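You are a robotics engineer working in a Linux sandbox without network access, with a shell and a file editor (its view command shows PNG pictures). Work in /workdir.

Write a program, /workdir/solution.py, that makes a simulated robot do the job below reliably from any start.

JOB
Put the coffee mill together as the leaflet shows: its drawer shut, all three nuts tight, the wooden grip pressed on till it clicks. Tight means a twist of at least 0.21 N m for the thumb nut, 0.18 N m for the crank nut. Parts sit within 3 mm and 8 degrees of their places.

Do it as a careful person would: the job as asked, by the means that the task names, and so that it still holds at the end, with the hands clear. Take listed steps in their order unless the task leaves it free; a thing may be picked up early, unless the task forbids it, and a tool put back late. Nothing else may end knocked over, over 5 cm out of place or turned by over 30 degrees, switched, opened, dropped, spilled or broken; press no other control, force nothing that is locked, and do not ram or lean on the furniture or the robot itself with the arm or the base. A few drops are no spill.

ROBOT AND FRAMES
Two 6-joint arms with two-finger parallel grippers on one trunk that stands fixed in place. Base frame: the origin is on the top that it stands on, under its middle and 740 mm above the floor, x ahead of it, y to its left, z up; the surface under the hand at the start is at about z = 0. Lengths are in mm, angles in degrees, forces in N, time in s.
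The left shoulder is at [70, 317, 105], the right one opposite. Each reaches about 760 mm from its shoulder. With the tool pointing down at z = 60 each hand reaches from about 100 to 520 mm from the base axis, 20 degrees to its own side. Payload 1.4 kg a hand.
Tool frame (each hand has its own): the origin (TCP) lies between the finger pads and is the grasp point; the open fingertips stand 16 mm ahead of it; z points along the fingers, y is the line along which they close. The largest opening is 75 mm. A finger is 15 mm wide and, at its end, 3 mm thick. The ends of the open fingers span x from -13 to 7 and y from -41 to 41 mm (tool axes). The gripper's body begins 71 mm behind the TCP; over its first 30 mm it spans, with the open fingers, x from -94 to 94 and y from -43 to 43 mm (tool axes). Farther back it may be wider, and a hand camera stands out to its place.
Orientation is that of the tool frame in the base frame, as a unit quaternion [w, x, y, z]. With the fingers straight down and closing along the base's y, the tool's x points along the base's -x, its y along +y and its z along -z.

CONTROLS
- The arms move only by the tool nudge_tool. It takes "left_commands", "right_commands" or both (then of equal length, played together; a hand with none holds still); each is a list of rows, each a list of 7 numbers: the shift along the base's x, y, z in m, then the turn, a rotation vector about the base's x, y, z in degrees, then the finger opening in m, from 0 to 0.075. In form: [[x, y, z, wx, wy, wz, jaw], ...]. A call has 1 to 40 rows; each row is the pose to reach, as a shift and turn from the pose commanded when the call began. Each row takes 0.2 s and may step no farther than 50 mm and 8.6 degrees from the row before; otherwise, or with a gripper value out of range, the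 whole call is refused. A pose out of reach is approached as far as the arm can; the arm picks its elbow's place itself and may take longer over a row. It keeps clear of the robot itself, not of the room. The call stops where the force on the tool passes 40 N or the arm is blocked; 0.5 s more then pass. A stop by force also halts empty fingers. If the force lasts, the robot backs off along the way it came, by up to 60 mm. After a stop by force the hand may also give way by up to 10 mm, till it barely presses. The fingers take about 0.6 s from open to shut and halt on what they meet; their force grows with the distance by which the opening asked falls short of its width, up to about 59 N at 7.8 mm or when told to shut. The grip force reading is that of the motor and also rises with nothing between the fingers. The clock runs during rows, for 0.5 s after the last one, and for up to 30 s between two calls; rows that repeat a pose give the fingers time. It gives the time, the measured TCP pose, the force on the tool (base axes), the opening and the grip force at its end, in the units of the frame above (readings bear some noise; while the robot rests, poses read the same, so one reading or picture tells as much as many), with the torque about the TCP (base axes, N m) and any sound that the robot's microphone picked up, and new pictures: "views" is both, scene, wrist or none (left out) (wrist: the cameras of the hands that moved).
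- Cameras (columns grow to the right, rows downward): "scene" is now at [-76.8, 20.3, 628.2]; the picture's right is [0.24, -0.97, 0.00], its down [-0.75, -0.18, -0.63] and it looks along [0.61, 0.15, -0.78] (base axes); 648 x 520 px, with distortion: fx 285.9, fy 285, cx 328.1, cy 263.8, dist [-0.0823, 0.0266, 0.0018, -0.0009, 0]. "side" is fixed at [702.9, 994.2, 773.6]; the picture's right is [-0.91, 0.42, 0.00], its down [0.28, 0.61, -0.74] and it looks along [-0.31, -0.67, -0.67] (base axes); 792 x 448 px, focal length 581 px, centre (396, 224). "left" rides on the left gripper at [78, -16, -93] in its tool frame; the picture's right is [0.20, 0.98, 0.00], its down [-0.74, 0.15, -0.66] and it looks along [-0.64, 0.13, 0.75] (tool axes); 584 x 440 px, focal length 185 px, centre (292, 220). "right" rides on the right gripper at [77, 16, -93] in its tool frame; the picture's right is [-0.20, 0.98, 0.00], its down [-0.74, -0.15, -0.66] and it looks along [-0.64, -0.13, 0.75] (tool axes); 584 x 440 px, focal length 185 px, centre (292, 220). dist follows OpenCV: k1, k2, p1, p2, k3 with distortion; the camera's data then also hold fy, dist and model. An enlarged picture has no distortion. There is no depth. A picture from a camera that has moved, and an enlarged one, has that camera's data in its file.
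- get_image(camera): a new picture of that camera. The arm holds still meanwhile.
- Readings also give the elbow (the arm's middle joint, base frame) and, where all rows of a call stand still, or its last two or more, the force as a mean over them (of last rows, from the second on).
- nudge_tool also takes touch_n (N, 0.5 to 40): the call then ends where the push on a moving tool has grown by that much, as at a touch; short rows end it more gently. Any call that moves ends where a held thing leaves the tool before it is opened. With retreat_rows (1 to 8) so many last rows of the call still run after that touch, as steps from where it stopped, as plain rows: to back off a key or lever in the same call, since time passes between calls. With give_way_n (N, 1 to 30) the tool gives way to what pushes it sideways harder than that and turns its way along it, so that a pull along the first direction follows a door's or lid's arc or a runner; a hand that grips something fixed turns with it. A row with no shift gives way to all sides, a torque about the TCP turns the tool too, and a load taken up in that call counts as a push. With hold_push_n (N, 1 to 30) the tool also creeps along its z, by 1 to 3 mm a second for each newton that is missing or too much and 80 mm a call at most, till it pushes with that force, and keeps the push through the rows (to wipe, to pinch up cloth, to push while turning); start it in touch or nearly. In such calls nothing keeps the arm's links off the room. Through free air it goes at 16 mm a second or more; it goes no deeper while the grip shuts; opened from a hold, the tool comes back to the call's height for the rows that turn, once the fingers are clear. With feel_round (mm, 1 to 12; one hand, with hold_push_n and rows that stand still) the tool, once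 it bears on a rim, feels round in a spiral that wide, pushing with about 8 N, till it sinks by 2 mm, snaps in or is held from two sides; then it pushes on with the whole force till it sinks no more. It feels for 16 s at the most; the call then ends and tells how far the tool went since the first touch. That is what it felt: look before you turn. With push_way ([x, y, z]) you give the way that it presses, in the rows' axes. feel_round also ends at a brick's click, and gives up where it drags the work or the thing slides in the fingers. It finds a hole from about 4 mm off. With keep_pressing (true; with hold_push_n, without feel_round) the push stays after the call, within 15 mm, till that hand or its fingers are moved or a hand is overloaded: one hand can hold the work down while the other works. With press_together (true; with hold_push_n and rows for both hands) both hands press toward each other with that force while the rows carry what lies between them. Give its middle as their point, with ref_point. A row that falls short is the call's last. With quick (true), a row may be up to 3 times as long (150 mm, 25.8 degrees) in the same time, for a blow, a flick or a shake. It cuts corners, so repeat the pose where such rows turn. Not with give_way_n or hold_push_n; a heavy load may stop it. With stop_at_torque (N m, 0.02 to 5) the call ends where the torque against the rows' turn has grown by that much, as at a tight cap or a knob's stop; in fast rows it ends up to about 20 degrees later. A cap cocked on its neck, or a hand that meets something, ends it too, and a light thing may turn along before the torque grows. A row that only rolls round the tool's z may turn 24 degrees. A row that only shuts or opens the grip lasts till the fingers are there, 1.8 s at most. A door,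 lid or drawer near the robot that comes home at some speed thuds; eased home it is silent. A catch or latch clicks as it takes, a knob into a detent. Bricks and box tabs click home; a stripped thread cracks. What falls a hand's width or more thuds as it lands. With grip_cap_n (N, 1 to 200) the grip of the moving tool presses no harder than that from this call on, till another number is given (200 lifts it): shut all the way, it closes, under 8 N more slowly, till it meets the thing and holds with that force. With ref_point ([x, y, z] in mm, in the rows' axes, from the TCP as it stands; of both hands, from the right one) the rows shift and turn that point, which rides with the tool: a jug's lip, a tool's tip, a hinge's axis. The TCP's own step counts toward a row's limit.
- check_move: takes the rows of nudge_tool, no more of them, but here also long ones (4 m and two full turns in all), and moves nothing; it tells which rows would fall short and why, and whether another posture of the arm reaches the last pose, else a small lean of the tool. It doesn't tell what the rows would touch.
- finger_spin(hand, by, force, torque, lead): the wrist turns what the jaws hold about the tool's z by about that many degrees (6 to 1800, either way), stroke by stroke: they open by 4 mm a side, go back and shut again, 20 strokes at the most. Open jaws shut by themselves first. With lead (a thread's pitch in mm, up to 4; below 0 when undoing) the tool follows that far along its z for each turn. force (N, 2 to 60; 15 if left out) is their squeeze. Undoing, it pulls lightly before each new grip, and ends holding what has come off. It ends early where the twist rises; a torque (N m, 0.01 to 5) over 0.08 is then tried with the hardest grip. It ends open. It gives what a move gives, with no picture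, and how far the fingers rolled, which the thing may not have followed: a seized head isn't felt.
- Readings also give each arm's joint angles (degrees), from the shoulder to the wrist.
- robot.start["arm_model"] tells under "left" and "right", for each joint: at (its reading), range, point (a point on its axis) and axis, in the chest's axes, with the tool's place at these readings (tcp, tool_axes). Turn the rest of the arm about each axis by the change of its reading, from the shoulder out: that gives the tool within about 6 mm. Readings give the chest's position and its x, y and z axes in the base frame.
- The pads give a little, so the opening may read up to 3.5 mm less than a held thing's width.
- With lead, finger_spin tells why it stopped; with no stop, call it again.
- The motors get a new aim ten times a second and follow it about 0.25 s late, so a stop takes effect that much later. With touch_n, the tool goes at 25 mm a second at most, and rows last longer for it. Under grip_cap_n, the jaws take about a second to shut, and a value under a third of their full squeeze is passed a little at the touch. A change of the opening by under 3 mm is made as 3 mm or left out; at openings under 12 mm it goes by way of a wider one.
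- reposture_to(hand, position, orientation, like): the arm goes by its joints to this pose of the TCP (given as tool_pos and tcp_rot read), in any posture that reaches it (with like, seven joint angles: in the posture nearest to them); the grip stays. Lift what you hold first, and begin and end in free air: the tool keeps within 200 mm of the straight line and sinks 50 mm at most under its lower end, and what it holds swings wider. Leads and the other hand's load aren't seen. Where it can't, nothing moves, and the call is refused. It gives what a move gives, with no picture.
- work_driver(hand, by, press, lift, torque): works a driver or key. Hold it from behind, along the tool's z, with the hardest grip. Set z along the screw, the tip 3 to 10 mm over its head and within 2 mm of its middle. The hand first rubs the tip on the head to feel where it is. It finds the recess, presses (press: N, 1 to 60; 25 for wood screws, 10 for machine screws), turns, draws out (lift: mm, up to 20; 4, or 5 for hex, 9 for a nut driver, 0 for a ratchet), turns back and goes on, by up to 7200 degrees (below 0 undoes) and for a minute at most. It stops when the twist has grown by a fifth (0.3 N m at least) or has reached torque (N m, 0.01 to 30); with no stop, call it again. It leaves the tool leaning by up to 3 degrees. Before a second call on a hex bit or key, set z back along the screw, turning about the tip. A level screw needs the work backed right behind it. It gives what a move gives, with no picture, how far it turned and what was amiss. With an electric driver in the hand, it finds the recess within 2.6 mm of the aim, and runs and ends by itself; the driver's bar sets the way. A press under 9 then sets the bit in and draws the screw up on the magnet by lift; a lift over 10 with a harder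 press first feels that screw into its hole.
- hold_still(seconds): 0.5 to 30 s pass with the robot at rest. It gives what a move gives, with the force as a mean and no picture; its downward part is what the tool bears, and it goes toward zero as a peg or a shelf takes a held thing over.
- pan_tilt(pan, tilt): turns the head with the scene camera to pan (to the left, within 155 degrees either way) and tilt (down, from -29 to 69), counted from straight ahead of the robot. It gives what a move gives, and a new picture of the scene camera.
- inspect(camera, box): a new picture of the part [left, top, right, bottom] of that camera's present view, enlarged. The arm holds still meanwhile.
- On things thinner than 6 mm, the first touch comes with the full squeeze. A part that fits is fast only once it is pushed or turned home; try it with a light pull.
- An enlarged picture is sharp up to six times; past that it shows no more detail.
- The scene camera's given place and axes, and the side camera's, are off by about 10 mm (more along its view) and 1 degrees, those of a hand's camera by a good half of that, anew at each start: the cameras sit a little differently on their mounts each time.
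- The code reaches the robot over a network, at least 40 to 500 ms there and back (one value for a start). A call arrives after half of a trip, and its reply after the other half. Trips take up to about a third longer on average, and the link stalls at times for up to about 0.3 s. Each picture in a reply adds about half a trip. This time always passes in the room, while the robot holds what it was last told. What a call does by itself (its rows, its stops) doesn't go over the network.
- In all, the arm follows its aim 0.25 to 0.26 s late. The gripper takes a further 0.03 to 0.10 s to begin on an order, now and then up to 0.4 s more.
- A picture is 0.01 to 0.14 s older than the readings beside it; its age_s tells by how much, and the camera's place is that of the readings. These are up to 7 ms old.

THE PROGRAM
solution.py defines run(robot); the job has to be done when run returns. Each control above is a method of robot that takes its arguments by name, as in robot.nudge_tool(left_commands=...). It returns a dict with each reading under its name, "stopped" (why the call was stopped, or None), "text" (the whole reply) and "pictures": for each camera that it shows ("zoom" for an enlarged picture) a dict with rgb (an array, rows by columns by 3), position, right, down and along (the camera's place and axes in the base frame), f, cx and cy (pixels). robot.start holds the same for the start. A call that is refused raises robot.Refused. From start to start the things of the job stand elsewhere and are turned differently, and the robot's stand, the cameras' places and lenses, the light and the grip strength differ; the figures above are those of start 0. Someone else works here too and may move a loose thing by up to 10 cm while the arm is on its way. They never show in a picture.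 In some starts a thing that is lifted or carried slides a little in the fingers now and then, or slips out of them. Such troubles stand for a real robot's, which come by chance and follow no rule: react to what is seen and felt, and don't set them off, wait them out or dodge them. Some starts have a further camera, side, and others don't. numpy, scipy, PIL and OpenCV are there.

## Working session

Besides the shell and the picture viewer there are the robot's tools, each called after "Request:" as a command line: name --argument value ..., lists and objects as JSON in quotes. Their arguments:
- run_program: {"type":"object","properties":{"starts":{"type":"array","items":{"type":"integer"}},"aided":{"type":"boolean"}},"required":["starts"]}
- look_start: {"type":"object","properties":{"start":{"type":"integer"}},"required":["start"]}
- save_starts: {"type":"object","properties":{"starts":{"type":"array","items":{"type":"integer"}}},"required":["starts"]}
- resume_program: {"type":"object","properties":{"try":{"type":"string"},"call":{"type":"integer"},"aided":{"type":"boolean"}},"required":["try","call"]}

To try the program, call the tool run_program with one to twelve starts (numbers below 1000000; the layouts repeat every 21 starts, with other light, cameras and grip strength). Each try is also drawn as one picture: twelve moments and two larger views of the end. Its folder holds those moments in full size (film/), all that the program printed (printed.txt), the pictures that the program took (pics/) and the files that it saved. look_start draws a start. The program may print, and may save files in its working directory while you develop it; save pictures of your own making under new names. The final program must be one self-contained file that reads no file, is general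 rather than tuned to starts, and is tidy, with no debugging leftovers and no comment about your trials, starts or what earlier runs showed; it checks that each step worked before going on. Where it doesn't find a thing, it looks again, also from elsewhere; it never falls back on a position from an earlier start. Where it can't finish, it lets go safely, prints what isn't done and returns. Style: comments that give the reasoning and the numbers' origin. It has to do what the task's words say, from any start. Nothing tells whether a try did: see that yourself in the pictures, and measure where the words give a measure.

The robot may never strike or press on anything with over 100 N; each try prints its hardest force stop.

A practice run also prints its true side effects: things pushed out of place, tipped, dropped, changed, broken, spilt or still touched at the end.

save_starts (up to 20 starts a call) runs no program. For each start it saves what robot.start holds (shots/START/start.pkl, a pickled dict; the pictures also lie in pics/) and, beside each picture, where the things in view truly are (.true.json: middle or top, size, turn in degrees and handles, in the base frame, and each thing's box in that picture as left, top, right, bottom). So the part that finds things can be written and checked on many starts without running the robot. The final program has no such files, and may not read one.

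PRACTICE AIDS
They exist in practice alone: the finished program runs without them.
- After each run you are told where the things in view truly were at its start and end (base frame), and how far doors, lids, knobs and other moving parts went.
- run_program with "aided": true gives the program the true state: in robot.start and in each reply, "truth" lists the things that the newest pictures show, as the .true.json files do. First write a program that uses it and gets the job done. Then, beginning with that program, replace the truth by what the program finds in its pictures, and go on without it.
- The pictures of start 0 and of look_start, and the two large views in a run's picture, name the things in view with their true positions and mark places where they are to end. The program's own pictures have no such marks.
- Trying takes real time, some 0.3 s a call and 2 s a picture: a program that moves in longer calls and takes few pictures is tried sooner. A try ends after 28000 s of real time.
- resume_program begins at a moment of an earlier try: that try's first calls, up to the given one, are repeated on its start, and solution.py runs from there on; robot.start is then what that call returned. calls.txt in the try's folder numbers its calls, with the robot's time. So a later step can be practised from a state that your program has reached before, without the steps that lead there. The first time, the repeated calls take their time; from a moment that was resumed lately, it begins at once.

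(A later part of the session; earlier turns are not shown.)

```bash
cd /workdir && sed -n 1,270p src/m_mill.py
```

```text
# --------------------------------------------------------------------------------------
# Putting the mill together. Each step may be begun again after any trouble.
# --------------------------------------------------------------------------------------

class Thread:
    """A nut runs down freely for about `turns` turns. It is then tightened to `torque` N m."""

    def __init__(self, pitch, turns, torque):
        self.pitch, self.turns, self.torque = pitch, turns, torque


# Over 0.55 N m a thumb nut would turn the case. The crank nut takes up to 0.25 just to level the crank.
THREADS = {THUMB_NUT: Thread(1.25, 6.1, 0.30), CRANK_NUT: Thread(1.0, 6.4, 0.33)}


class Mill(Hands):
    def seated(self, kind, stud=None):
        """The part of this kind that is on the mill, or on that stud; else None."""
        return next((thing for thing in self.things if thing.kind is kind and thing.seat is not None
                     and (stud is None or thing.seat[0, 3] * stud > 0)), None)

    @property
    def crank(self):
        """The way that the crank points, in the case's frame."""
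        return yaw_of(self.the(CRANK).seat)

    def feel_in(self, arm, P):
        """Lower the held part to where it is let go; P is its pose when seated. The wrist is too soft
        to slide a part about, so it is dabbed down where the hole most likely is, and each miss rules
        out what lies around. Gives P as it was felt."""
        kind, fitting = arm.held.kind, FITTINGS[arm.held.kind]
        ticks = np.arange(-20, 21) * 0.35
        grid = np.stack(np.meshgrid(ticks, ticks, 0, indexing="ij"), -1)[:, :, 0]
        offsets, higher = grid @ rz(heading(arm.T[:3, 1]) - 90).T, 0.0

        def tool(P, height):
            return shifted(P, (height + higher - fitting.seat) * Z) @ inv(arm.hold)

        def height():
            return arm.held.T[2, 3] - P[2, 3] + fitting.seat - higher

        for gate in fitting.gates:
            # The pads leave less doubt across the fingers than along them.
            belief = (1 + ((grid / (4.5 if kind is SPINDLE else 3, 1.8, 1)) ** 2).sum(2)) ** -3
            floor = max(gate - 7, fitting.release)
            for dab, twist in enumerate(itertools.cycle(fitting.twists if gate == fitting.gates[-1] else (0,))):
                landed = offsets.reshape(-1, 3)[ndimage.gaussian_filter(belief, fitting.capture / 0.7).argmax()]
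                aim = shifted(P, landed) @ flat(0, 0, twist)
                if dab or gate == fitting.gates[0]:
                    # Coming from above, the joints have taken up their play before the last step.
                    arm.line(tool(aim, gate + 8), tool(aim, gate + 3), speed=40, rest=1)
                    self.settle(arm, tool(aim, gate + 3), max(0.5, fitting.capture / 2.5), 3)
                    landed = (arm.held.T - P)[:3, 3] * (1, 1, 0)
                if self.sink(arm, tool(aim, gate - 3)):
                    self.sink(arm, tool(aim, floor))
                self.check_grip(arm)
                if height() < floor + 2.2:
                    break
                if dab == 17:
                    raise Trouble(f"the {kind.name} doesn't go on")
                belief *= 1 - 0.85 * np.exp(-(((offsets - landed) ** 2).sum(2) / fitting.capture ** 2) ** 2)
                higher = min(higher + max(height() - gate, 0), 4)
                arm.line(tool(aim, gate + 5), speed=40)
            P = aim
        if floor > fitting.release:
            self.sink(arm, tool(P, fitting.release), 40)
        # A ring that binds in the fingers' hold runs down once it is let go; lifting it would pull the spindle out.
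        if height() > fitting.release + 3 and kind not in (WASHER, CONE, SLEEVE, GRIND_RING, LOCK_RING):
            raise Trouble(f"the {kind.name} sticks on its way")
        return P

    def rise(self, arm, by):
        arm.trim()
        while by > 5 and slack(arm.side, shifted(arm.aimed, by * Z)) < -3:
            by -= 3
        arm.line(shifted(arm.aimed, max(by, 1) * Z), speed=70, rest=1)

    def put_on(self, kind, find_ways):
        """Fetch a part, put it on and open the fingers. Gives the way in which that was done."""
        way, fitting = self.fetch(kind, find_ways), FITTINGS[kind]
        arm = self.arms[way.side]
        self.travel(arm, shifted(self.bearings.case() @ way.goal, (fitting.hover - fitting.seat) * Z) @ inv(arm.hold))
        arm.trim()
        self.check_hold(arm)
        if not self.find_case(arm.side):
            self.find_case("scene")
        P = self.bearings.case() @ way.goal
        if kind is SPINDLE:
            self.sight_tilt(arm)
        top = self.sight_spindle(arm.side) if kind in (CRANK, CRANK_NUT) else None
        if top is not None:
            P = pose(top + (fitting.seat - SPINDLE_TOP) * Z, P[:3, :3])
        if kind is GRIP:
            self.sight_crank(arm.side)
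            P = pose(apply(self.the(CRANK).T, (CRANK_THROW, 0, 10)), P[:3, :3])
        try:
            P = inv(self.bearings.case()) @ self.feel_in(arm, P)
        except Trouble:
            # It may sit otherwise in the fingers than it seems to. As no way has this grasp, it is put down and taken anew.
            arm.grasp, arm.held.tumbled = Grasp(arm.grasp.width, inv(arm.hold)), True
            self.rise(arm, fitting.hover - arm.held.T[2, 3])
            raise
        # A nut rests where its thread begins, and the grip where it begins to bind.
        self.let_go(arm, shifted(P, (fitting.release - fitting.seat) * Z) if kind in (*THREADS, GRIP) else pose(way.goal[:3, 3], P[:3, :3]))
        return way

    def fit(self, kind, find_ways=None):
        """Put on a part that needs no fastening, and see that it has got to its seat."""
        fitting = FITTINGS[kind]
        if not self.seated(kind):
            arm = self.arms[self.put_on(kind, find_ways or (lambda: self.fitting_ways(kind, self.bearings.case()))).side]
            self.rise(arm, fitting.hover - fitting.release)
            self.check_seat(self.seated(kind), arm)

    def check_seat(self, thing, arm):
        """See a part on its seat. Unseen it may just be hidden, unless it turns up on the table."""
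        if self.sight_seated(thing, arm.side, (1, 1, 2), (1, 1, 2)):
            return
        self.park(arm)
        if self.sight_seated(thing, "scene", (1, 1, 2), (1, 1, 2)):
            return
        thing.unsure = True
        self.search("scene", (thing.kind,), toppled=True)
        for other in [other for other in self.things if other.faint and other.loose]:
            self.confirm(other)
        thing.unsure = thing.kind not in self.missing()
        if thing.unsure:
            self.things.remove(thing)
            raise Trouble(f"the {thing.kind.name} has fallen off")

    def fit_crank(self):
        """Of the four ways in which it fits the spindle's square, the leaflet's is liked best,
        provided that the nut and the grip can then be put on."""
        C, first = self.bearings.case(), yaw_of(self.the(SPINDLE).seat)
        spans = {crank: self.crank_span(C, crank) for crank in wrap(first + np.arange(0, 360, 90))}
        worth = {crank: span / 4 + (span >= 50) * (100 + 100 * (abs(crank) < 45)) for crank, span in spans.items()}

        def find_ways():
            ways = []
            for crank, bonus in worth.items():
                for way in self.fitting_ways(CRANK, self.bearings.case(), [seat_of(CRANK, crank)]):
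                    way.score += bonus
                    ways.append(way)
            return ranked(ways)

        self.fit(CRANK, find_ways)

    def set_crank(self, seat):
        grip = self.seated(GRIP)
        if grip:
            grip.seat = seat @ inv(self.the(CRANK).seat) @ grip.seat
        self.the(CRANK).seat = seat

    def sight_crank(self, name):
        """It turns freely, and droops by some 4 degrees until its nut is tight."""
        for turn in (5, 20):
            fit = self.sight_seated(self.the(CRANK), name, 1.0, (2, 2, turn))
            if fit:
                self.set_crank(inv(self.bearings.case()) @ fit.T)
                return True
        return False

    def reach_crank(self, way):
        """Bring the open fingers around the crank's pin or grip. Gives the arm."""
        arm, point, self.under_way = self.arms[way.side], way.grasp.tool[:3, 3], way
        T = way.goal @ way.grasp.tool
        self.travel(arm, T @ pose((0, 0, -40)), max(way.grasp.opening, 34))
        self.sight_crank(arm.side)
        moved = apply(self.the(CRANK).T, point) - T[:3, 3]
        if norm(moved) > 18:
            raise Trouble("the crank has turned")
        self.come_in(arm, shifted(T, moved), shifted(T, moved) @ pose((0, 0, -25)))
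        return arm

    def leave_crank(self, arm, opening):
        arm.grip(max(opening, 34))
        arm.line(arm.aimed @ pose((0, 0, -35)), speed=70, rest=1)
        arm.trim()

    def swing_crank(self, goals, before):
        """Turn the crank till it points the nearest of these ways."""
        for _ in range(8):
            turns = sorted((wrap(goal - self.crank) for goal in goals), key=abs)
            if abs(turns[0]) < 4:
                return
            grasps = KNOB_GRASPS if self.seated(GRIP) else PIN_GRASPS
            way = next(filter(None, (self.swing_way(self.crank, turn, grasps, before) for turn in turns)), None)
            if way is None:
                break
            self.begin(way)
            arm = self.reach_crank(way)
            self.close_on(arm, way.grasp, CRANK.name, arm.aimed @ pose((0, 0, -35)))
            droop = (arm.aimed - way.goal @ way.grasp.tool)[2, 3] * Z
            try:
                arm.line(*(shifted(T, droop) for T in way.extra), speed=70, rest=1)
                self.set_crank(flat(0, 0, way.turn) @ self.the(CRANK).seat)
            finally:
                self.leave_crank(arm, way.grasp.opening)
            self.sight_crank(arm.side)
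        raise Trouble("the crank can't be turned to where it is wanted")

    def square_up(self, arm, way):
        """Bring the held pin to where it should be, which also stands the spindle upright."""
        C = self.bearings.case()
        seat = seat_of(CRANK, yaw_of(inv(C) @ way.goal))
        T = shifted(arm.aimed, (C @ seat @ way.grasp.tool - arm.aimed)[:3, 3] * (1, 1, 0))
        arm.line(T, speed=20, rest=1)
        self.set_crank(seat)

    def screw(self, nut, way, helper=None):
        """Turn a nut clockwise, stroke by stroke, till it is tight. The open fingers are around it."""
        arm, thread, fitting = self.arms[way.side], THREADS[nut.kind], FITTINGS[nut.kind]
        width, end = way.grasp.width, way.extra / 2
        P, angle, stalled = pose(nut.T[:3, 3], (self.bearings.case() @ way.goal)[:3, :3]), 0.0, False

        def arc(first, last, step):
            # The hand sinks with the thread, and bears down by up to 0.7 mm more so that the thread takes.
            turns = np.linspace(first, last, math.ceil(abs(last - first) / step) + 1)
            return [arm.command_for(P @ flat(0, 0, turn, (turn - end) / way.extra * (sinking + 0.7)) @ way.grasp.tool) for turn in turns]

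        limit = nut.turned + 360 * (thread.turns + 3)
        while nut.turned < limit:
            sinking = min(thread.pitch * way.extra / 360, P[2, 3] - fitting.seat)
            arm.play([arm.aim] * 2 + arc(angle, end, 17)[1:] + arc(end, end, 1), width + 9, quick=True)
            arm.trim(0.7)
            back, jaws = arc(end, end, 1) * 3, [width + 9, width - 9, width - 9]
            if nut.turned + way.extra < 360 * (thread.turns - 0.8):
                forth, tight = arc(end, -end, 15)[1:], False
                arm.play(back + forth, jaws + [width - 9] * len(forth), quick=True)
            else:
                # A stop comes 0.25 s late, in which the torque grows by 0.016 N m a degree; so these strokes are slow.
                arm.play(back, jaws, quick=True)
                tight = bool(arm.play(arc(end, end - 36, 3)[1:] if stalled else arc(end, -end, 7)[1:], stop_at_torque=thread.torque)["stopped"])
            if abs(arm.gap - width + 1) > 3.5:
                raise Trouble(f"the fingers lost the {nut.kind.name}")
            angle = yaw_of(inv(P) @ arm.T @ inv(way.grasp.tool))
            nut.turned += end - angle
            self.stroked(nut, arm, helper, tight, angle)
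            # It is tight when a fresh grip can't take it any farther either.
            if tight and stalled:
                return
            stalled = tight
            # Where the nut has drawn the hand, there its axis lies.
            P = shifted(P, 0.4 * (arm.T - arm.aimed)[:3, 3] * (1, 1, 0) - sinking * (end - angle) / way.extra * Z)
            nut.seat[2, 3] = P[2, 3]
            # The nut levels the crank, which lifts its pin; the other hand goes along.
            if helper and abs((helper.T - helper.aimed)[2, 3]) > 1.2:
                helper.play([shifted(helper.aim, (helper.T - helper.aimed)[2, 3] * Z)])
        raise Trouble(f"the {nut.kind.name} doesn't get tight")

    def stroked(self, *a):
        pass

    def fasten(self, kind, find_ways, stud=None):
        """Put a nut on and tighten it."""
        def middle():
            return pose(self.seated(kind, stud).T[:3, 3], (self.bearings.case() @ way.goal)[:3, :3]) @ way.grasp.tool

        if self.seated(kind, stud):
            way = best(find_ways())
            if way is None or way.blockers:
                raise Trouble(f"no hand can turn the {kind.name}")
            arm, T = self.begin(way), middle()
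            self.travel(arm, shifted(T, 22 * Z), way.grasp.opening)
            self.come_in(arm, T, shifted(T, 12 * Z))
        else:
            way = self.put_on(kind, find_ways)
        arm, nut, helper = self.arms[way.side], self.seated(kind, stud), None
```

```bash
cd /workdir && sed -n 270,520p src/m_mill.py; cat src/x_dev.py
```

```text
        arm, nut, helper = self.arms[way.side], self.seated(kind, stud), None
        try:
            if way.helper:
                helper = self.reach_crank(way.helper)
                self.close_on(helper, way.helper.grasp, CRANK.name, helper.aimed @ pose((0, 0, -35)))
                self.square_up(helper, way.helper)
                nut.seat[:2, 3] = 0
            self.under_way = way
            self.screw(nut, way, helper)
        finally:
            arm.trim()
            arm.grip(way.grasp.width + 10)
            arm.line(middle(), speed=200)
            self.rise(arm, 24)
            if helper and helper.jaw == 0:
                self.leave_crank(helper, 34)
        nut.seat[2, 3] = FITTINGS[kind].seat
        self.check_seat(nut, arm)

    def fasten_thumb_nut(self, stud):
        self.fasten(THUMB_NUT, lambda: self.thumb_nut_ways(self.bearings.case(), stud), stud)

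    def turn_crank_till(self, suits, before):
        """Swing the crank, unless it points a way that suits already."""
        if not suits(self.crank):
            nearest = sorted(self.crank + np.arange(-165, 181, 15), key=lambda crank: abs(crank - self.crank))
            # A way suits only with 15 degrees to spare, since the swing isn't exact.
            goals = list(itertools.islice((crank for crank in nearest if suits(crank) and suits(crank + 15 * np.sign(crank - self.crank))), 1))
            if goals:
                self.swing_crank([goals[0] + 7 * np.sign(goals[0] - self.crank)], before)

    def fasten_crank_nut(self):
        def find_ways(crank=None):
            # The nut's twist takes the crank some 2 degrees along, in spite of the hand that holds it.
            square = self.crank - wrap(self.crank - 2, 90)
            cranks = [crank] if crank is not None else [square] * (abs(square - self.crank) < 10) + [self.crank]
            return next(filter(None, (self.crank_nut_ways(self.bearings.case(), crank) for crank in cranks)), [])

        self.sight_crank("scene")
        if not any(arm.held for arm in self.arms.values()):
            self.turn_crank_till(find_ways, CRANK_NUT)
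        self.fasten(CRANK_NUT, find_ways)

    def fit_grip(self):
        """The soft wrist can't press it on, so the jaws squeeze it down against the crank's underside."""
        self.sight_crank("scene")
        if not self.seated(GRIP):
            if not any(arm.held for arm in self.arms.values()):
                self.turn_crank_till(lambda crank: self.grip_ways(self.bearings.case(), crank), GRIP)
            arm = self.arms[self.put_on(GRIP, lambda: self.grip_ways(self.bearings.case(), self.crank)).side]
            self.rise(arm, 30)
        way = best(self.crank_grasp_ways(self.bearings.case(), self.crank, SQUEEZES, None))
        if way is None:
            raise Trouble("no hand can press the grip on")
        self.begin(way)
        arm = self.reach_crank(way)
        try:
            clicked = re.search("click|snap", arm.play([arm.aim] * 5, 0)["text"])
            height = arm.gap
        finally:
            self.leave_crank(arm, 75)
        if not clicked and abs(height - way.grasp.width + 1) > 1.5:
            raise Trouble("the grip doesn't click home")
        self.the(GRIP).seat = seat_of(GRIP, self.crank)

    def insert_drawer(self):
        """Its back end is set on the plinth's ledge, which is level with the opening's floor, and pushed in."""
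        if self.seated(DRAWER):
            return
        way = self.fetch(DRAWER, lambda: self.drawer_ways(self.bearings.case()))
        arm = self.arms[way.side]

        def tool(aside, out, up):
            return self.bearings.case() @ DRAWER_SEAT @ pose((aside, -out, up)) @ inv(arm.hold)

        self.travel(arm, tool(0, 104, 30))
        arm.trim()
        self.check_hold(arm)
        if not self.find_case(arm.side):
            self.find_case("scene")
        # It may hang a little askew in the fingers, so the ledge is felt for.
        arm.line(tool(0, 104, 6), speed=40)
        self.sink(arm, tool(0, 104, -2))
        ledge = arm.held.T[2, 3] - DRAWER_SEAT[2, 3]
        # The opening leaves 2.8 mm on either side, and 4.6 above.
        for aside, up in ((0, 2), (2.5, 2), (-2.5, 2), (0, 4.5), (0, -0.5), (5, 2), (-5, 2)):
            up += ledge
            arm.line(tool(aside, 104, up + 2), tool(aside, 104, up), speed=40, rest=1)
            self.settle(arm, tool(aside, 104, up), 0.9, 2)
            for out in (90, 82, way.extra):
                T = tool(aside, out, up if out > 80 else max(up / 2, 0))
                arm.line(T, speed=35, rest=1)
                if abs((T - arm.T)[:3, 3] @ self.bearings.case()[:3, 1]) > 4.5:
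                    break
            else:
                self.check_grip(arm)
                # More than half out, it tips over the plinth's edge till its back end meets the opening's top.
                self.let_go(arm, turned(DRAWER_SEAT @ pose((0, -way.extra, 0)), 4.5 * (way.extra > 50) * X, vec(0, -79.7, 14)))
                arm.line(backed_off(arm.aimed, 35), speed=70, rest=1)
                arm.trim()
                return
            arm.line(tool(aside, 104, up + 1), speed=40)
        self.rise(arm, 30)
        raise Trouble("the drawer doesn't go in")

    def sight_drawer(self, *names):
        """Measure how far it stands out, with the first of these cameras that sees both it and the case."""
        drawer = self.the(DRAWER)
        for name in filter(self.find_case, names):
            for out in (4, 18):
                fit = self.sight_seated(drawer, name, (2, out, 1.2), (2, 0.3, 1.5))
                if fit:
                    drawer.seat = inv(self.bearings.case()) @ fit.T
                    return True
        return False

    @property
    def drawer_out(self):
        return (DRAWER_SEAT - self.the(DRAWER).seat)[1, 3]

    def shut_drawer(self):
        drawer = self.the(DRAWER)
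        way = best(self.shutting_ways(self.bearings.case(), self.drawer_out))
        if way is None:
            raise Trouble("no hand can shut the drawer")
        for _ in range(4):
            if way.blockers:
                self.clear(way)
                way.blockers = Judge(self).in_the_way(way.balls)[0]
        arm, grasp = self.begin(way), way.grasp
        # Shut fingers come down 5 mm before the knob.
        at_knob = pose((0, 0 if grasp.width else -5, 0)) @ grasp.tool
        self.travel(arm, backed_off(drawer.T @ at_knob, 35), grasp.opening)
        self.sight_drawer(arm.side, "scene")
        T, out = pose(apply(drawer.T, at_knob[:3, 3]), (self.bearings.case() @ at_knob)[:3, :3]), self.drawer_out
        self.come_in(arm, T, backed_off(T, 18))
        # It is lifted level first. 3 mm past its place takes up the joints' friction and doesn't yet move the case.
        level, near, home = (self.bearings.case() @ DRAWER_SEAT @ pose((0, -left, 1)) @ grasp.tool for left in (out, min(out, 6), -3))
        try:
            # A hard grip would wedge it in its opening, and push the case away.
            if grasp.width:
                self.close_on(arm, grasp, "drawer's knob", grip_cap_n=14)
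            arm.line(level, near, speed=40)
            arm.line(home, speed=15, rest=2)
            drawer.seat = DRAWER_SEAT
        finally:
            arm.grip(grasp.opening, grip_cap_n=200)
            arm.line(backed_off(shifted(arm.T, -3 * self.bearings.case()[:3, 1]), 35), speed=60, rest=1)
        # Unseen, it counts as shut only if it was nearly so before this push.
        if self.drawer_out > 1.8 if self.sight_drawer(arm.side, "scene") else out > 5:
            raise Trouble("the drawer isn't home")

    def check_drawer(self):
        self.park()
        if self.sight_drawer("scene") and self.drawer_out > 2.2:
            self.shut_drawer()

    def recover(self):
        """After a trouble: take fresh readings, and give up for lost what has left the fingers."""
        for arm in self.arms.values():
            arm.trim()
            arm.play([arm.aim])
            if arm.held and arm.gap < arm.grasp.width - 4.5:
                self.things.remove(arm.held)
                arm.held = None
                self.robot.hold_still(seconds=5)        # round parts roll on for some seconds

    def insist(self, step, *arguments):
        """Try a step up to ten times; a move that the controller turned down counts a third.
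        A way that went wrong is liked less after that."""
        troubles = bars = 0
        while True:
            self.under_way = None
            try:
                if troubles:
                    self.recover()
                if step != self.survey:
                    self.check_things()
                while True:
                    try:
                        return step(*arguments)
                    except Barred as bar:
                        self.troubled(bar)
                        bars += 1
                        if bars > 60:
                            raise
            except Exception as trouble:        # a fit or a plan may also fail numerically, and work from the next picture
                print(f"Trouble: {trouble}")
                self.troubled(trouble)
                turned_down = "meet the robot" in str(trouble) and not isinstance(trouble, Barred)
                troubles += 1 / 3 if turned_down else 1
                if troubles >= 10:
                    raise
                if self.under_way:
                    self.shunned.append((self.under_way.side, self.under_way.tool, math.inf if self.under_way.tight and turned_down else 6))

    def troubled(self, trouble):
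        pass

    def steps(self):
        def mill(span, cranks=(0,)):
            return lambda C: self.suits_mill(C, span, cranks)

        def both(C):
            return self.suits_drawer(C) and mill(70)(C)

        # A slide isn't exact, so it aims at something to spare. The leaflet has the crank over the right-hand thumb nut.
        other_cranks = (0, 90, 180, 270)
        return [("find the parts", self.survey),
                ("make way for the drawer", self.place_case, (both, self.suits_drawer)),
                ("put the drawer in", self.insert_drawer),
                ("shut the drawer", self.shut_drawer),
                ("bring the case within reach", self.place_case, (mill(70), mill(50)), (mill(70, other_cranks), mill(50, other_cranks))),
                *((f"put the {kind.name} on", self.fit, kind) for kind in (BURR, SPINDLE, WASHER, CONE, SLEEVE, HOPPER)),
                ("tighten the first thumb nut", self.fasten_thumb_nut, -STUD_OUT),
                ("tighten the second thumb nut", self.fasten_thumb_nut, STUD_OUT),
                *((f"put the {kind.name} on", self.fit, kind) for kind in (COVER, GRIND_RING, LOCK_RING)),
                ("put the crank arm on", self.fit_crank),
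                ("tighten the crank nut", self.fasten_crank_nut),
                ("press the wooden grip on", self.fit_grip),
                ("see that the drawer is still shut", self.check_drawer)]

    def stand_clear(self):
        """Put down whatever is held, and draw both hands back."""
        for arm in self.arms.values():
            try:
                self.recover()
                if arm.held:
                    self.put_away(arm)
                self.park(arm)
            except Exception as trouble:
                print(f"The {arm.side} hand couldn't be cleared: {trouble}")


def run(robot):
    mill = Mill(robot)
    steps = mill.steps()
    try:
        while steps:
            mill.insist(*steps[0][1:])
            print("Done:", steps.pop(0)[0])
    except Exception:
        print("Not done:", "; ".join(step[0] for step in steps))
    mill.stand_clear()


# ---- development only ----
import pickle, os, traceback
np.set_printoptions(precision=1,suppress=True,linewidth=220)
_LOG=open('log.txt','a')
_CALLS=open('replies.txt','a')
def log(*a):
    print(*a,file=_LOG,flush=True)
def truth_things(t):
    t=t['things'] if isinstance(t,dict) else t
    out={}
    for x in t: out[x['name']+('2' if x['name'] in out else '')]=x
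    return out
TRUTH={}; _T0=time.time()
class Spy:
    def __init__(s,robot):
        s._r=robot; s.start=robot.start; s.Refused=robot.Refused; s.n=0; s.calls=0; s.clock=0; s.truth=robot.start.get('truth'); s.last=robot.start
        if s.truth: TRUTH.update(truth_things(s.truth))
    def __getattr__(s,name):
        f=getattr(s._r,name)
        def call(**k):
            r=f(**k); s.calls+=1; s.clock=r.get('clock',s.clock)
            if 'left_tool_pos' in r: s.last=r
            if r.get('truth'): s.truth=r['truth']; TRUTH.update(truth_things(s.truth))
            extra=[l for l in r['text'].split('\n') if not l.startswith(('left_','right_','chest','clock','head pan','truth'))] if name not in('inspect','get_image') else []
            side='left' if 'left_commands' in k else 'right' if 'right_commands' in k else None
            print('#%d %.1f [%.0f] %s'%(s.calls,s.clock,time.time()-_T0,name),[len(v) if isinstance(v,list) else v for v in k.values()],[l[:400] for l in extra],
                  side and name!='check_move' and (side,r[side+'_tool_pos'],r[side+'_force'],r[side+'_finger_gap'],r[side+'_grasp_force'],r[side+'_joint angles']),file=_CALLS,flush=True)
            if r.get('stopped') or name!='check_move' and any(w in r['text'] for w in ('sound','heard','click','thud','crack','reach')): log('   !! #%d %.0fs %s'%(s.calls,s.clock,name),r.get('stopped'),[e[:200] for e in extra])
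            return r
        return call
_look=Rig.look
def _look2(self,name,points=None,around=0.0):
    v=_look(self,name,points,around); s=self.robot; v.n=s.n
    d=dict(f=v.f,cx=v.centre[0]+.5,cy=v.centre[1]+.5,camera=v.camera,name=name,given=v.given,x=self.bearings.x.copy(),P=self.bearings.P.astype(np.float32),mounts=self.bearings.mounts,truth=s.truth,call=s.calls,
           q={k:a.q for k,a in self.arms.items()},gap={k:a.gap for k,a in self.arms.items()},T={k:a.T for k,a in self.arms.items()},
           things=[(t.kind.name,t.T) for t in getattr(self,'things',[])],
           png=cv2.imencode('.jpg',v.rgb[...,::-1],[cv2.IMWRITE_JPEG_QUALITY,97])[1])
    pickle.dump(d,open('v%03d.pkl'%s.n,'wb')); s.n+=1
    return v
Rig.look=_look2
NAMES={'mill case':(CASE,(0,8)),'grounds drawer':(DRAWER,(0,-33.5)),'outer burr':(BURR,(0,0)),'steel spindle':(SPINDLE,(0,0)),'thrust washer':(WASHER,(0,0)),'cone burr':(CONE,(0,0)),'spindle sleeve':(SLEEVE,(0,0)),'red hopper':(HOPPER,(0,0)),'hopper cover':(COVER,(0,0)),'notched grind ring':(GRIND_RING,(0,0)),'lock ring':(LOCK_RING,(0,0)),'crank arm':(CRANK,(-34.5,0)),'thumb nut':(THUMB_NUT,(0,0)),'thumb nut2':(THUMB_NUT,(0,0)),'crank nut':(CRANK_NUT,(0,0)),'wooden crank grip':(GRIP,(0,0))}
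def true_pose(n,t=None):
    t=t or TRUTH[n]; k,off=NAMES[n]
    return flat(*t['centre'][:2],t['yaw'],t['foot_top_z'][0])@pose((*off,0))
def truth_of(b,thing):
    """the true pose of a thing in the true case's frame, from the newest picture"""
    c=[(norm(vec(*x['centre'])-thing.middle),x) for x in b.robot.truth or [] if x['name'] in NAMES and NAMES[x['name']][0] is thing.kind]
    if not c or 'mill case' not in TRUTH: return ''
    x=min(c,key=lambda c:c[0])[1]; T=inv(true_pose('mill case'))@true_pose(x['name'],x)
    return 'TRUE %s yaw %.0f tilt %s'%(T[:3,3],yaw_of(T),x['tilt'])
def _d(x):
    if isinstance(x,Thing): return x.kind.name
    if isinstance(x,Kind): return x.name
    if isinstance(x,Arm): return x.side
    if isinstance(x,Way): return 'way(%s lean %.0f w%.0f score %.0f extra %s blk %s)'%(x.side,math.degrees(math.acos(np.clip(-x.grasp.tool[2,2],-1,1))),x.grasp.width,x.score,x.extra if np.isscalar(x.extra) else '',[t.kind.name for t in x.blockers])
    if isinstance(x,Fit): return 'fit(%.2f n%d s%.1f %s)'%(x.cover,x.count,x.strain,x.step)
    if isinstance(x,np.ndarray) and x.size==3: return str(x)
    if isinstance(x,tuple): return ' '.join(map(_d,x)).strip()
    if isinstance(x,(str,bool,type(None))): return str(x)
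    if isinstance(x,(int,float)): return '%.1f'%x
    return ''
def _at(b): return '#%d %.0fs'%(b.robot.calls,b.robot.clock)
def _after(cls,name):
    f=getattr(cls,name)
    def w(self,*a,**k):
        r=f(self,*a,**k); t=next((x for x in a if isinstance(x,Thing)),None) or next((x.held for x in a if isinstance(x,Arm)),None)
        log('      %s v%d #%d'%(name,self.robot.n-1,self.robot.calls),_d(a),'=>',_d(r),truth_of(self,t) if t and name in('sight_seated','sight_tilt') else ''); return r
    setattr(cls,name,w)
def _before(cls,name):
    f=getattr(cls,name)
    def w(self,*a,**k):
        log('  >',name,_at(self),'cpu %.0f'%time.process_time(),_d(a)); return f(self,*a,**k)
    setattr(cls,name,w)
for _n in ('sight_case','sight_fingers','sight_loose','sight_seated','sight_held','sight_tilt','sight_spindle'): _after(Bench,_n)
for _n in ('take_thing','put_down','rake','slide_case','clear','put_away','find_all','confirm','forget','reach_crank','screw','swing_crank','feel_in'): _before(Mill,_n)
_adopt=Survey.adopt
def _adopt2(self,t):
    _adopt(self,t); log('      FOUND',t.kind.name,t.middle,'%.0f'%yaw_of(t.T),'v%d'%(self.robot.n-1))
Survey.adopt=_adopt2
_sink=Hands.sink
def _sink2(self,arm,T,*a,**k):
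    C=inv(self.bearings.case()); H=arm.hold if arm.held else np.eye(4); p0=(C@arm.T@H)[:3,3]; r=_sink(self,arm,T,*a,**k)
    log('        sink #%d'%self.robot.calls,r,p0,'->',(C@arm.T@H)[:3,3],'short %.1f'%(arm.T[2,3]-T[2,3]),'F',self.robot.last[arm.side+'_force']); return r
Hands.sink=_sink2
def _stroked(self,nut,arm,helper,tight,angle):
    k=self.k=getattr(self,'k',0)+1 if nut.turned>130 else 0
    if self.robot.truth and (tight or k%6==2): self.robot.get_image(camera='scene')
    log('        stroke',k,_at(self),'twist %.2f gap %.1f turned %.2f %s %.0f'%(self.robot.last[arm.side+'_torque'][2],arm.gap,nut.turned/360,'TIGHT' if tight else '',angle),'lag',(arm.aimed-arm.T)[:3,3],'%.1f'%rotvec(arm.aim@inv(arm.read))[2],'z %.1f'%nut.seat[2,3],helper and (helper.aimed-helper.T)[:3,3] if helper else '',truth_of(self,nut) if tight or k%6==2 else '')
Mill.stroked=_stroked
def _troubled(self,t):
    log('  TROUBLE',_at(self),t,[f.name for f in traceback.extract_tb(t.__traceback__)][1:])
    if not isinstance(t,Trouble): log('CRASH',traceback.format_exc())
Mill.troubled=_troubled
def _shared():
    g=globals(); out={n:v for n,v in g.items() if isinstance(v,(Kind,type)) and n[0]!='_'}
    for k,gs in GRASPS.items(): out.update({'%s/%d'%(k.name,i):x for i,x in enumerate(gs+SHIFTS.get(k,[]))})
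    return out
def dump(b,tag):
    b.take(b.robot.hold_still(seconds=0.5)); ids={id(v):n for n,v in _shared().items()}; ids[id(b.robot)]='robot'
    class P(pickle.Pickler):
        def persistent_id(s,o): return ids.get(id(o))
    lenses=b.lenses; b.lenses={n:{k:(v if k!='rgb' else np.broadcast_to(np.uint8(0),v.shape[:2]+(0,))) for k,v in l.items()} for n,l in lenses.items()}
    P(open('state_%s.pkl'%tag,'wb')).dump((b,TRUTH,b.robot.calls,b.robot.n)); b.lenses=lenses
def load_state(f,robot):
    sh=_shared(); sh['robot']=robot
    class U(pickle.Unpickler):
        def persistent_load(s,n): return sh[n]
    b,t,robot.calls,robot.n=U(open(f,'rb')).load(); TRUTH.update(t)
    b.__dict__.setdefault('refuted',[])
    for x in b.things: x.__dict__.setdefault('faint',False)
    return b
def report(b):
    if not b.robot.truth: return
    b.robot.get_image(camera='scene')
    for t in b.things:
        if t.seat is not None: log('END',t.kind.name,truth_of(b,t))
def drive(b,first=0,last=99):
    steps=b.steps()
    try:
        for k,step in list(enumerate(steps))[first:last]:
            log('STEP',k,step[0],_at(b),'cpu %.0f'%time.process_time(),'real %.0f'%(time.time()-_T0)); b.insist(*step[1:]); dump(b,k+1); log('   state',k+1,'call',b.robot.calls)
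        log('ALL DONE',_at(b))
    except Trouble as e: log('FAILED',_at(b),e); print('FAILED',e)
    except Exception: log('CRASH',_at(b),traceback.format_exc()); print('CRASH'); return
    b.stand_clear(); report(b); import resource; log('FINISHED',_at(b),'rss',resource.getrusage(resource.RUSAGE_SELF).ru_maxrss//1024,'cpu %.0f'%time.process_time(),'real %.0f'%(time.time()-_T0))
def run(robot):
    drive(Mill(Spy(robot)))
```

```bash
cd /workdir && cat src/i_survey.py
```

```text
# --------------------------------------------------------------------------------------
# Finding the things.
# --------------------------------------------------------------------------------------

WANTED = (LEAFLET, CASE, BLOCK, SPINDLE, DRAWER, HOPPER, CRANK, COVER, BURR, GRIND_RING, GRIP, THUMB_NUT, THUMB_NUT,
          CRANK_NUT, LOCK_RING, CONE, SLEEVE, WASHER)


def parked(side, azimuth):
    """Drawn back and up, over everything but the leaflet."""
    return pose(ARM_FOOT[side] * (1, 1, 0) + 190 * along(azimuth) + 270 * Z, tool_rot(azimuth, 45))


class Survey(Bench):
    def __init__(self, robot):
        super().__init__(robot)
        self.table = None           # the table's outline, as far as it has been seen
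        self.refuted = []           # faint finds that a closer look didn't bear out
        self.spindle_drawn = False  # till it has been drawn out, the spindle is found by its block

    def missing(self):
        kinds = list(WANTED)
        for thing in self.things:
            if thing.kind in kinds and not thing.unsure:
                kinds.remove(thing.kind)
        return kinds

    def surroundings(self):
        """The wall behind the leaflet, and a ceiling over whatever hasn't been found yet."""
        blocks = []
        missing = [kind for kind in self.missing() if kind is not LEAFLET]
        if missing:
            tallest = max(SPINDLE_IN_BLOCK + SPINDLE_LENGTH if kind is BLOCK else apply(kind.stances[0], kind.mesh.points)[:, 2].max() for kind in missing)
            blocks.append(placed_blocks([slab(-2000, 2000, -2000, 2000, 0, tallest)], np.eye(4)))
        if LEAFLET not in self.missing():
            T = self.the(LEAFLET).T
            edge = max(((self.table - T[:2, 3]) @ T[:2, 1]).max(), LEAFLET.blocks[0, 1] * 2)
            walls = [T @ pose((0, edge, 0))]
            # The leaflet may stand 7 degrees askew, so the table's far edge is heeded too. That is traced to within 20 mm.
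            for corner, side in zip(self.table, np.roll(self.table, -1, 0) - self.table):
                if norm(side) > 100 and abs(wrap(heading(side) + 180 - yaw_of(T))) < 25:
                    walls.append(flat(*corner, heading(side) + 180) @ pose((0, -20, 0)))
            blocks += [placed_blocks([slab(-2000, 2000, 0, 500, 0, 2000)], wall) for wall in walls]
        return blocks

    def on_table(self, points):
        """How far inside the table's outline these points lie."""
        sides = np.roll(self.table, -1, 0) - self.table
        inward = np.c_[-sides[:, 1], sides[:, 0]] / np.linalg.norm(sides, axis=1, keepdims=True)
        return ((np.atleast_2d(points)[:, None, :2] - self.table) * inward).sum(2).min(1)

    @staticmethod
    def off_limits(point):
        return min(norm(point - foot) for foot in ARM_FOOT.values()) > 900

    def trace_table(self, colours):
        rim = colours.view.on_level(colours.table_hull, 0)[:, :2]
        rim = np.vstack([rim] + ([] if self.table is None else [self.table]))
        self.table = cv2.convexHull(np.clip(rim, -2000, 2000).astype(np.float32))[:, 0].astype(float)

    def park(self, *arms, avoid=None):
        """Out of the scene camera's way, and clear of the balls to avoid: straight ahead, or as near to that as may be."""
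        for arm in arms or self.arms.values():
            room, outward = self.room(arm), np.sign(ARM_FOOT[arm.side][1])
            places = [parked(arm.side, outward * azimuth) for azimuth in (5, 18, 32, -10, 48, 65, 85, 105)]

            def clearance(T):
                if avoid is None:
                    return min(room.at(T, 75), 35)
                return min(room.at(T, 75), 35, least_gap(self.arm_balls(arm.side, solve_arm(arm.side, T), 75), avoid) - 25)

            # While the other arm has a thing in hand, this one stays where it is if it may.
            here = [T for T in places if apart(T, arm.T)[0] < 15 and arm.other.held]
            T = max(here + places, key=clearance)
            if apart(T, arm.T)[0] > 15:
                self.travel(arm, T)

    @staticmethod
    def lay(thing, view, fit):
        """Take a thing's place from a fit. A camera's aim is good to 0.15 degrees on the head and
        0.6 on a hand, which tells the more the flatter it looks across the table."""
        thing.lying = on_the_table(view, thing.kind, fit.T, thing.lying)
        sight = thing.middle - view.camera[:3, 3]
        thing.doubt = 2 + math.radians(0.15 if view.name == "scene" else 0.6) * (sight @ sight) / abs(sight[2])

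    def identify(self, colours, blob, kinds, toppled=False):
        """Which of these kinds shows on this blob, by its colours and then by its edges. Gives the thing or None."""
        view, guesses = colours.view, []
        for kind in set(kinds):
            if colours.area(kind.paint, blob) > 0.2 * kind.paint_area and (kind is not SPINDLE or self.spindle_drawn):
                for stance in kind.stances[:None if toppled else 1]:
                    guesses += [(score, kind, T) for score, T in colours.guess(kind, stance, blob)[:3] if score > 0.25]
        guesses.sort(key=lambda guess: -guess[0])
        best, found = 1.15, None
        for score, kind, T in guesses[:12 if toppled else 6]:
            if score < guesses[0][0] - 0.25:
                continue
            thing = Thing(kind, T, self)
            slide = 1.5 + kind.radius / 15
            prior = self.bearings.doubt(view, thing.placed, thing.middle) * 0.25 + spread((slide, slide, 0.3), (0.2, 0.2, 6))
            fit = locate(view, kind.mesh, T, prior + rocking(kind, T), thing.middle, self.others_than(near=thing.middle),
                         (0, -6, 6) if kind.radius > 40 or on_its_side(T) else (0,), 3)
            score, shown = colours.agreement(kind.mesh, fit.T)
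            self.note(kind, fit, score, shown)
            if fit.cover > 0.35 and score[0] > 0.4 and shown[0] > 0.35 and fit.cover + score[0] > best:
                self.lay(thing, view, fit)
                best, found = fit.cover + score[0], thing
                # The corner of a half hidden thing can pass for a small one with a merit of up to 1.3.
                thing.faint, thing.tumbled = best < 1.38 or shown[0] < 0.8, toppled and thing.loose
                refuted = any(other.kind is kind and norm(other.middle - thing.middle) < 15 for other in self.refuted)
                if thing.faint and refuted or shown[0] < (0.45 if best > 1.45 else 0.65) or self.off_limits(thing.middle):
                    found = None
                elif thing.tumbled:
                    thing.doubt = max(thing.doubt, 10)      # so that it gets a closer look
        return found

    def find_leaflet(self, colours):
        """It is too like the wall to be told by its colour, so its foot is looked for."""
        view, best, found = colours.view, 1.2, None
        bare = colours.like("table")
        for T in colours.straight_feet(420):
            fit = locate(view, LEAFLET.mesh, T, spread((12, 5, 8), (0.6, 0.6, 2), T), tries=3)
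            # The fit may catch on the printed frame, so it only tells the place along the foot's line.
            T = shifted(T, T[:3, 0] * (T[:3, 0] @ (on_the_table(view, LEAFLET, fit.T, T) - T)[:3, 3]))
            # A strip of table lies before its foot; behind the board none shows.
            front, face = (view.project(apply(T, [(x, y, z) for x in range(-200, 201, 10) for y, z in rows]))
                           for rows in ([(-20, 0)], [(10, 17), (35, 60), (70, 120), (130, 225)]))
            free = view.sample(front, 1 - colours.covered) * view.inside(front)
            score = (view.sample(front, bare) * free).sum() / (free.sum() + 3) - 3 * view.sample(face, bare).mean()
            self.note(LEAFLET, fit, [score], [free.mean()])
            if fit.cover > 0.45 and fit.cover + score > best:
                best, found = fit.cover + score, Thing(LEAFLET, T, self)
        if found:
            self.things.append(found)
            self.cover(colours, found)

    def note(self, *a):
        pass

    def adopt(self, thing):
        self.things.append(thing)
        if thing.kind is CASE:
            self.bearings.forget_case(thing.lying, 20, 3)
        if thing.kind is BLOCK and not self.spindle_drawn:
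            self.things.append(self.spindle_in_block())

    def spindle_in_block(self):
        return Thing(SPINDLE, shifted(self.the(BLOCK).T, SPINDLE_IN_BLOCK * Z), self)

    def search(self, name, kinds=WANTED, toppled=False, keen=False):
        """Look for the missing ones of these kinds with a camera. Gives the wide picture's colours."""
        wide = self.colours(self.look(name))
        if name == "scene":
            self.trace_table(wide)
        if LEAFLET in kinds and LEAFLET in self.missing():
            self.find_leaflet(wide)
        if SPINDLE in kinds and SPINDLE in self.missing() and BLOCK not in self.missing():
            # It may have slipped straight back into its hole.
            spindle = self.spindle_in_block()
            seen = self.sight_loose(spindle, name)
            self.things += [spindle] * bool(seen and seen[1].cover > 0.5)
        tried = []
        while True:
            wanted = [kind for kind in self.missing() if kind in kinds and kind is not LEAFLET]
            blobs = [(blob, wide.view.on_level(blob.mean(0), 0)) for blob in wide.blobs(keen)] if wanted else []
            blobs = [(blob, p) for blob, p in blobs if all(norm(p - before) > 12 for before in tried)
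                     and not self.off_limits(p) and norm(p - wide.view.camera[:3, 3]) < wide.view.f * 4.5
                     and (any(wide.area(kind.paint, blob) > 0.1 * kind.paint_area for kind in wanted)
                          or keen and len(blob) < 200 and all(norm((p - thing.middle)[:2]) > thing.kind.radius + 20 for thing in self.things))]
            if not blobs or len(tried) > 40:
                return wide
            blob, p = blobs[0]
            tried.append(p)
            close = self.colours(self.look(name, wide.view.on_level(blob, 10), 25))
            for blob in close.blobs():
                # What touches the picture's edge gets a picture of its own.
                mine = close.view.inside(blob, 12).all() or norm(close.view.on_level(blob.mean(0), 0) - p) < 40
                while mine and len(blob) > 30:
                    thing = self.identify(close, blob, [kind for kind in wanted if kind in self.missing()], toppled)
                    if not thing:
                        break
                    self.adopt(thing)
                    self.cover(wide, thing)
                    self.cover(close, thing)
                    blob = blob[close.covered[blob[:, 1], blob[:, 0]] == 0]

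    def viewpoints(self, arm, target, distances):
        """Tool poses from which the hand camera sees a point above its fingers, nearest first."""
        room, eye = self.room(arm), self.bearings.mount(arm.side)[:3, 3]
        bearing = heading(target - ARM_FOOT[arm.side])
        for distance in distances:
            found = []
            for swing, down, skew in itertools.product((0, -35, 35, -70, 70), (30, 42, 54, 66, 78), (0, -25, 25)):
                R = tool_rot(bearing + swing + skew, 80 - down)
                T = pose(target - distance * rz(bearing + swing) @ ry(down)[:, 0] - R @ eye, R)
                if slack(arm.side, T) > 5 and room.at(T, 75) > 22:
                    ray = np.linspace(apply(T, eye), target, 40)[:-3]
                    if gaps_to(room.solids, np.c_[ray, np.zeros(len(ray))]).min() > 5:
                        found.append(T)
            if found:
                yield found

    def calibrate(self, arm, count=5):
        """Sight the case from postures as unlike each other as may be."""
        target = apply(self.the(CASE).T, (0, 0, 92))
        rings = self.viewpoints(arm, target, (210, 270, 340, 420, 510, 610, 720))
        poses = [T for ring_ in itertools.islice(rings, 2) for T in ring_]
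        joints = np.array([solve_arm(arm.side, T) for T in poses]).reshape(-1, 6) * (1, 1, 1, 1, 1, 0.6)
        order, unlike = [], -np.abs(joints - np.median(joints, 0)).sum(1) if poses else []
        while len(order) < min(len(poses), count + 4):
            distances = np.linalg.norm(joints - joints[np.argmax(unlike)], axis=1)
            order, unlike = order + [int(np.argmax(unlike))], np.minimum(unlike, distances) if order else distances
        before, done, misses = (self.bearings.x.copy(), self.bearings.P.copy()), set(), 0
        # The first fit starts from farthest off. Caught on the wrong edges, it covers up to half
        # of the outline and spoils all later ones; so it has to be good, and to be borne out.
        for k, least in [(k, least) for least in (0.62, 0.53) for k in order]:
            if k in done or len(done) == count:
                continue
            try:
                self.travel(arm, poses[k])
            except Trouble:
                continue
            if self.sight_case(arm.side, 0.45 if done else least):
                done.add(k)
            elif done:
                misses += 1
            if misses > 2 * len(done) - 1 > 0:
                self.bearings.x, self.bearings.P, done, misses = before[0].copy(), before[1].copy(), set(), 0
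        if len(done) < 2:
            raise Trouble(f"the {arm.side} hand's camera can't make out the case")

    def go_and_see(self, target, distances):
        """Bring a hand camera to where it sees a point, steeply and from near by. Gives that arm, or None."""
        options = [(norm(T[:3, 3] - target) + 200 * abs(T[2, 2] + 0.9), arm, T) for arm in self.arms.values()
                   if not arm.held for T in next(self.viewpoints(arm, target, distances), [])]
        for _, arm, T in sorted(options, key=lambda option: option[0])[:3]:
            try:
                self.travel(arm, T)
                return arm
            except Trouble:
                continue
        return None

    def glimpsed(self):
        """A thing that needs a closer look, or None."""
        return next((thing for thing in self.things if (thing.faint or thing.doubt > 9) and (thing.loose or thing.kind is BLOCK)), None)

    def find_all(self, toppled=False):
        """Search till nothing is missing: with the scene camera, then with the hands behind whatever hid the table from it."""
        ticks = np.arange(-900, 900, 25.0)
        cells = np.array([(x, y, 8) for x in ticks for y in ticks])
        reach = np.min([np.linalg.norm(cells - foot, axis=1) for foot in ARM_FOOT.values()], 0)
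        cells = cells[(reach < 800) & (reach > 65) & (self.on_table(cells) > 10)]
        cells = cells[gaps_to(self.room(self.arms["left"]).solids, np.c_[cells, np.full(len(cells), 8)]).min(1) > 0]
        # The parts were laid out around the case, so the cells near it are the likeliest.
        unseen = np.exp(-np.linalg.norm(cells - self.the(CASE).middle, axis=1) / 250)

        def sweep(name, keen=False):
            wide = self.search(name, toppled=toppled, keen=keen)
            at = wide.view.project(cells)
            near = wide.view.inside(at) & (wide.view.local(cells)[:, 2] > 20) & (np.linalg.norm(wide.view.local(cells), axis=1) < wide.view.f * 4)
            # A blob that wasn't recognised stays worth another look.
            unseen[near] *= 1 - 0.9 * wide.view.sample(at[near], wide.like("table") * (1 - wide.covered))

        sweep("scene")
        for _ in range(30):
            glimpsed = self.glimpsed()
            if glimpsed:
                arm = self.confirm(glimpsed)
            elif self.missing():
                nearness = np.exp(-(np.linalg.norm(cells[:, None] - cells, axis=2) / 50) ** 2).astype(np.float32)
                k = int(np.argmax(unseen * (nearness @ unseen)))
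                unseen *= 1 - 0.6 * nearness[k]
                arm = self.go_and_see(cells[k], (260, 340, 430, 530))
            else:
                return
            # An arm hides other things from the scene camera when it is out than when it is parked.
            for name in (arm.side, "scene") if arm else ():
                if self.missing():
                    sweep(name, keen=not glimpsed)
            if arm and self.missing():
                self.park(arm)
                sweep("scene")
        if self.missing():
            raise Trouble("not found: " + ", ".join(kind.name for kind in self.missing()))

    def confirm(self, thing):
        """Take a closer look at what was seen faintly or from afar. Gives the arm that looked, or None."""
        arm = self.go_and_see(thing.middle, (220, 280, 340))
        seen = arm and self.sight_loose(thing, arm.side)
        if seen:
            self.lay(thing, *seen)
            if thing.kind is BLOCK and not self.spindle_drawn:
                self.the(SPINDLE).lying = self.spindle_in_block().lying
        elif arm and thing.faint:
            self.refuted.append(thing)
            self.forget(thing)
        thing.faint, thing.doubt = False, min(thing.doubt, 9)
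        return arm

    def forget(self, thing):
        """While the spindle is found by its block, the two are forgotten together."""
        pair = (BLOCK, SPINDLE) if thing.kind in (BLOCK, SPINDLE) and not self.spindle_drawn else ()
        self.things = [other for other in self.things if other is not thing and other.kind not in pair]

    def find_case(self, name):
        """Sight the case, which may have been nudged or even moved."""
        for shift, turn, least in ((0.3, 0.2, 0.45), (4, 3, 0.5), (35, 10, 0.55)):
            before = self.bearings.P.copy()
            self.bearings.loosen_case(shift, turn)
            if self.sight_case(name, least):
                return True
            self.bearings.P = before
        return False

    def check_things(self):
        """Someone else works here too: see that no bare table shows where a thing was, and find what has gone."""
        view = self.look("scene")
        bare = Colours(view, self.table_tints["scene"]).like("table")
        for thing in [thing for thing in self.things if thing.loose or thing.kind in (CASE, BLOCK)]:
            points, paints, shown = patches(view, thing.kind.mesh, thing.T, self.others_than(thing, near=thing.middle), 80)
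            at = view.project(apply(thing.T, points[shown & (paints != "mirror")]))
            at = at[view.sample(at, view.blind) == 0]
            if len(at) < 12 or view.sample(at, bare).mean() < (0.1 if thing.kind is CASE else 0.25 if thing.kind.radius > 25 else 0.5):
                continue
            if thing.kind is CASE:
                self.find_case("scene")
                continue
            seen = thing.loose and self.sight_loose(thing, "scene")
            if seen:
                self.lay(thing, *seen)
            else:
                self.forget(thing)
        if self.missing():
            self.search("scene", toppled=True)
        if self.missing() or self.glimpsed():
            self.park()
            self.find_all(toppled=True)

    def look_round(self, kind, *others):
        """Find one big thing, if need be with the head turned; others are taken along."""
        pan, tilt = self.robot.start["head pan, tilt"]
        self.search("scene", (kind, *others))
        for aside, up in ((20, 8), (-20, 8), (45, 0), (-45, 0), (0, 20)):
            if kind in self.missing():
                self.turn_head(pan + aside, tilt - up)
                self.search("scene", (kind,))
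                self.turn_head(pan, tilt)
        if kind in self.missing():
            raise Trouble(f"the {kind.name} isn't in sight")

    def survey(self):
        for arm in self.arms.values():
            if not self.things and arm.T[2, 3] < 240:
                arm.line(shifted(arm.T, 20 * Z))
                arm.follow([arm.true_q, solve_arm(arm.side, parked(arm.side, arm.q[0]))], rest=1)
            for jaw in (45, 75):
                arm.grip(jaw)
                self.sight_fingers(arm)
        self.look_round(LEAFLET, CASE)
        self.park()
        self.look_round(CASE, BLOCK)
        self.sight_case("scene")
        for arm in sorted(self.arms.values(), key=lambda arm: norm(ARM_FOOT[arm.side] - self.the(CASE).middle)):
            self.calibrate(arm)
            self.park(arm)
        # The scene camera's place is better known now, so what it saw is looked at anew.
        self.sight_case("scene")
        leaflet = self.the(LEAFLET)
        self.things, self.table, self.refuted = [self.the(CASE)], None, []
        self.search("scene", (LEAFLET,))
        if LEAFLET in self.missing():
            self.things.append(leaflet)
        self.find_all()
```

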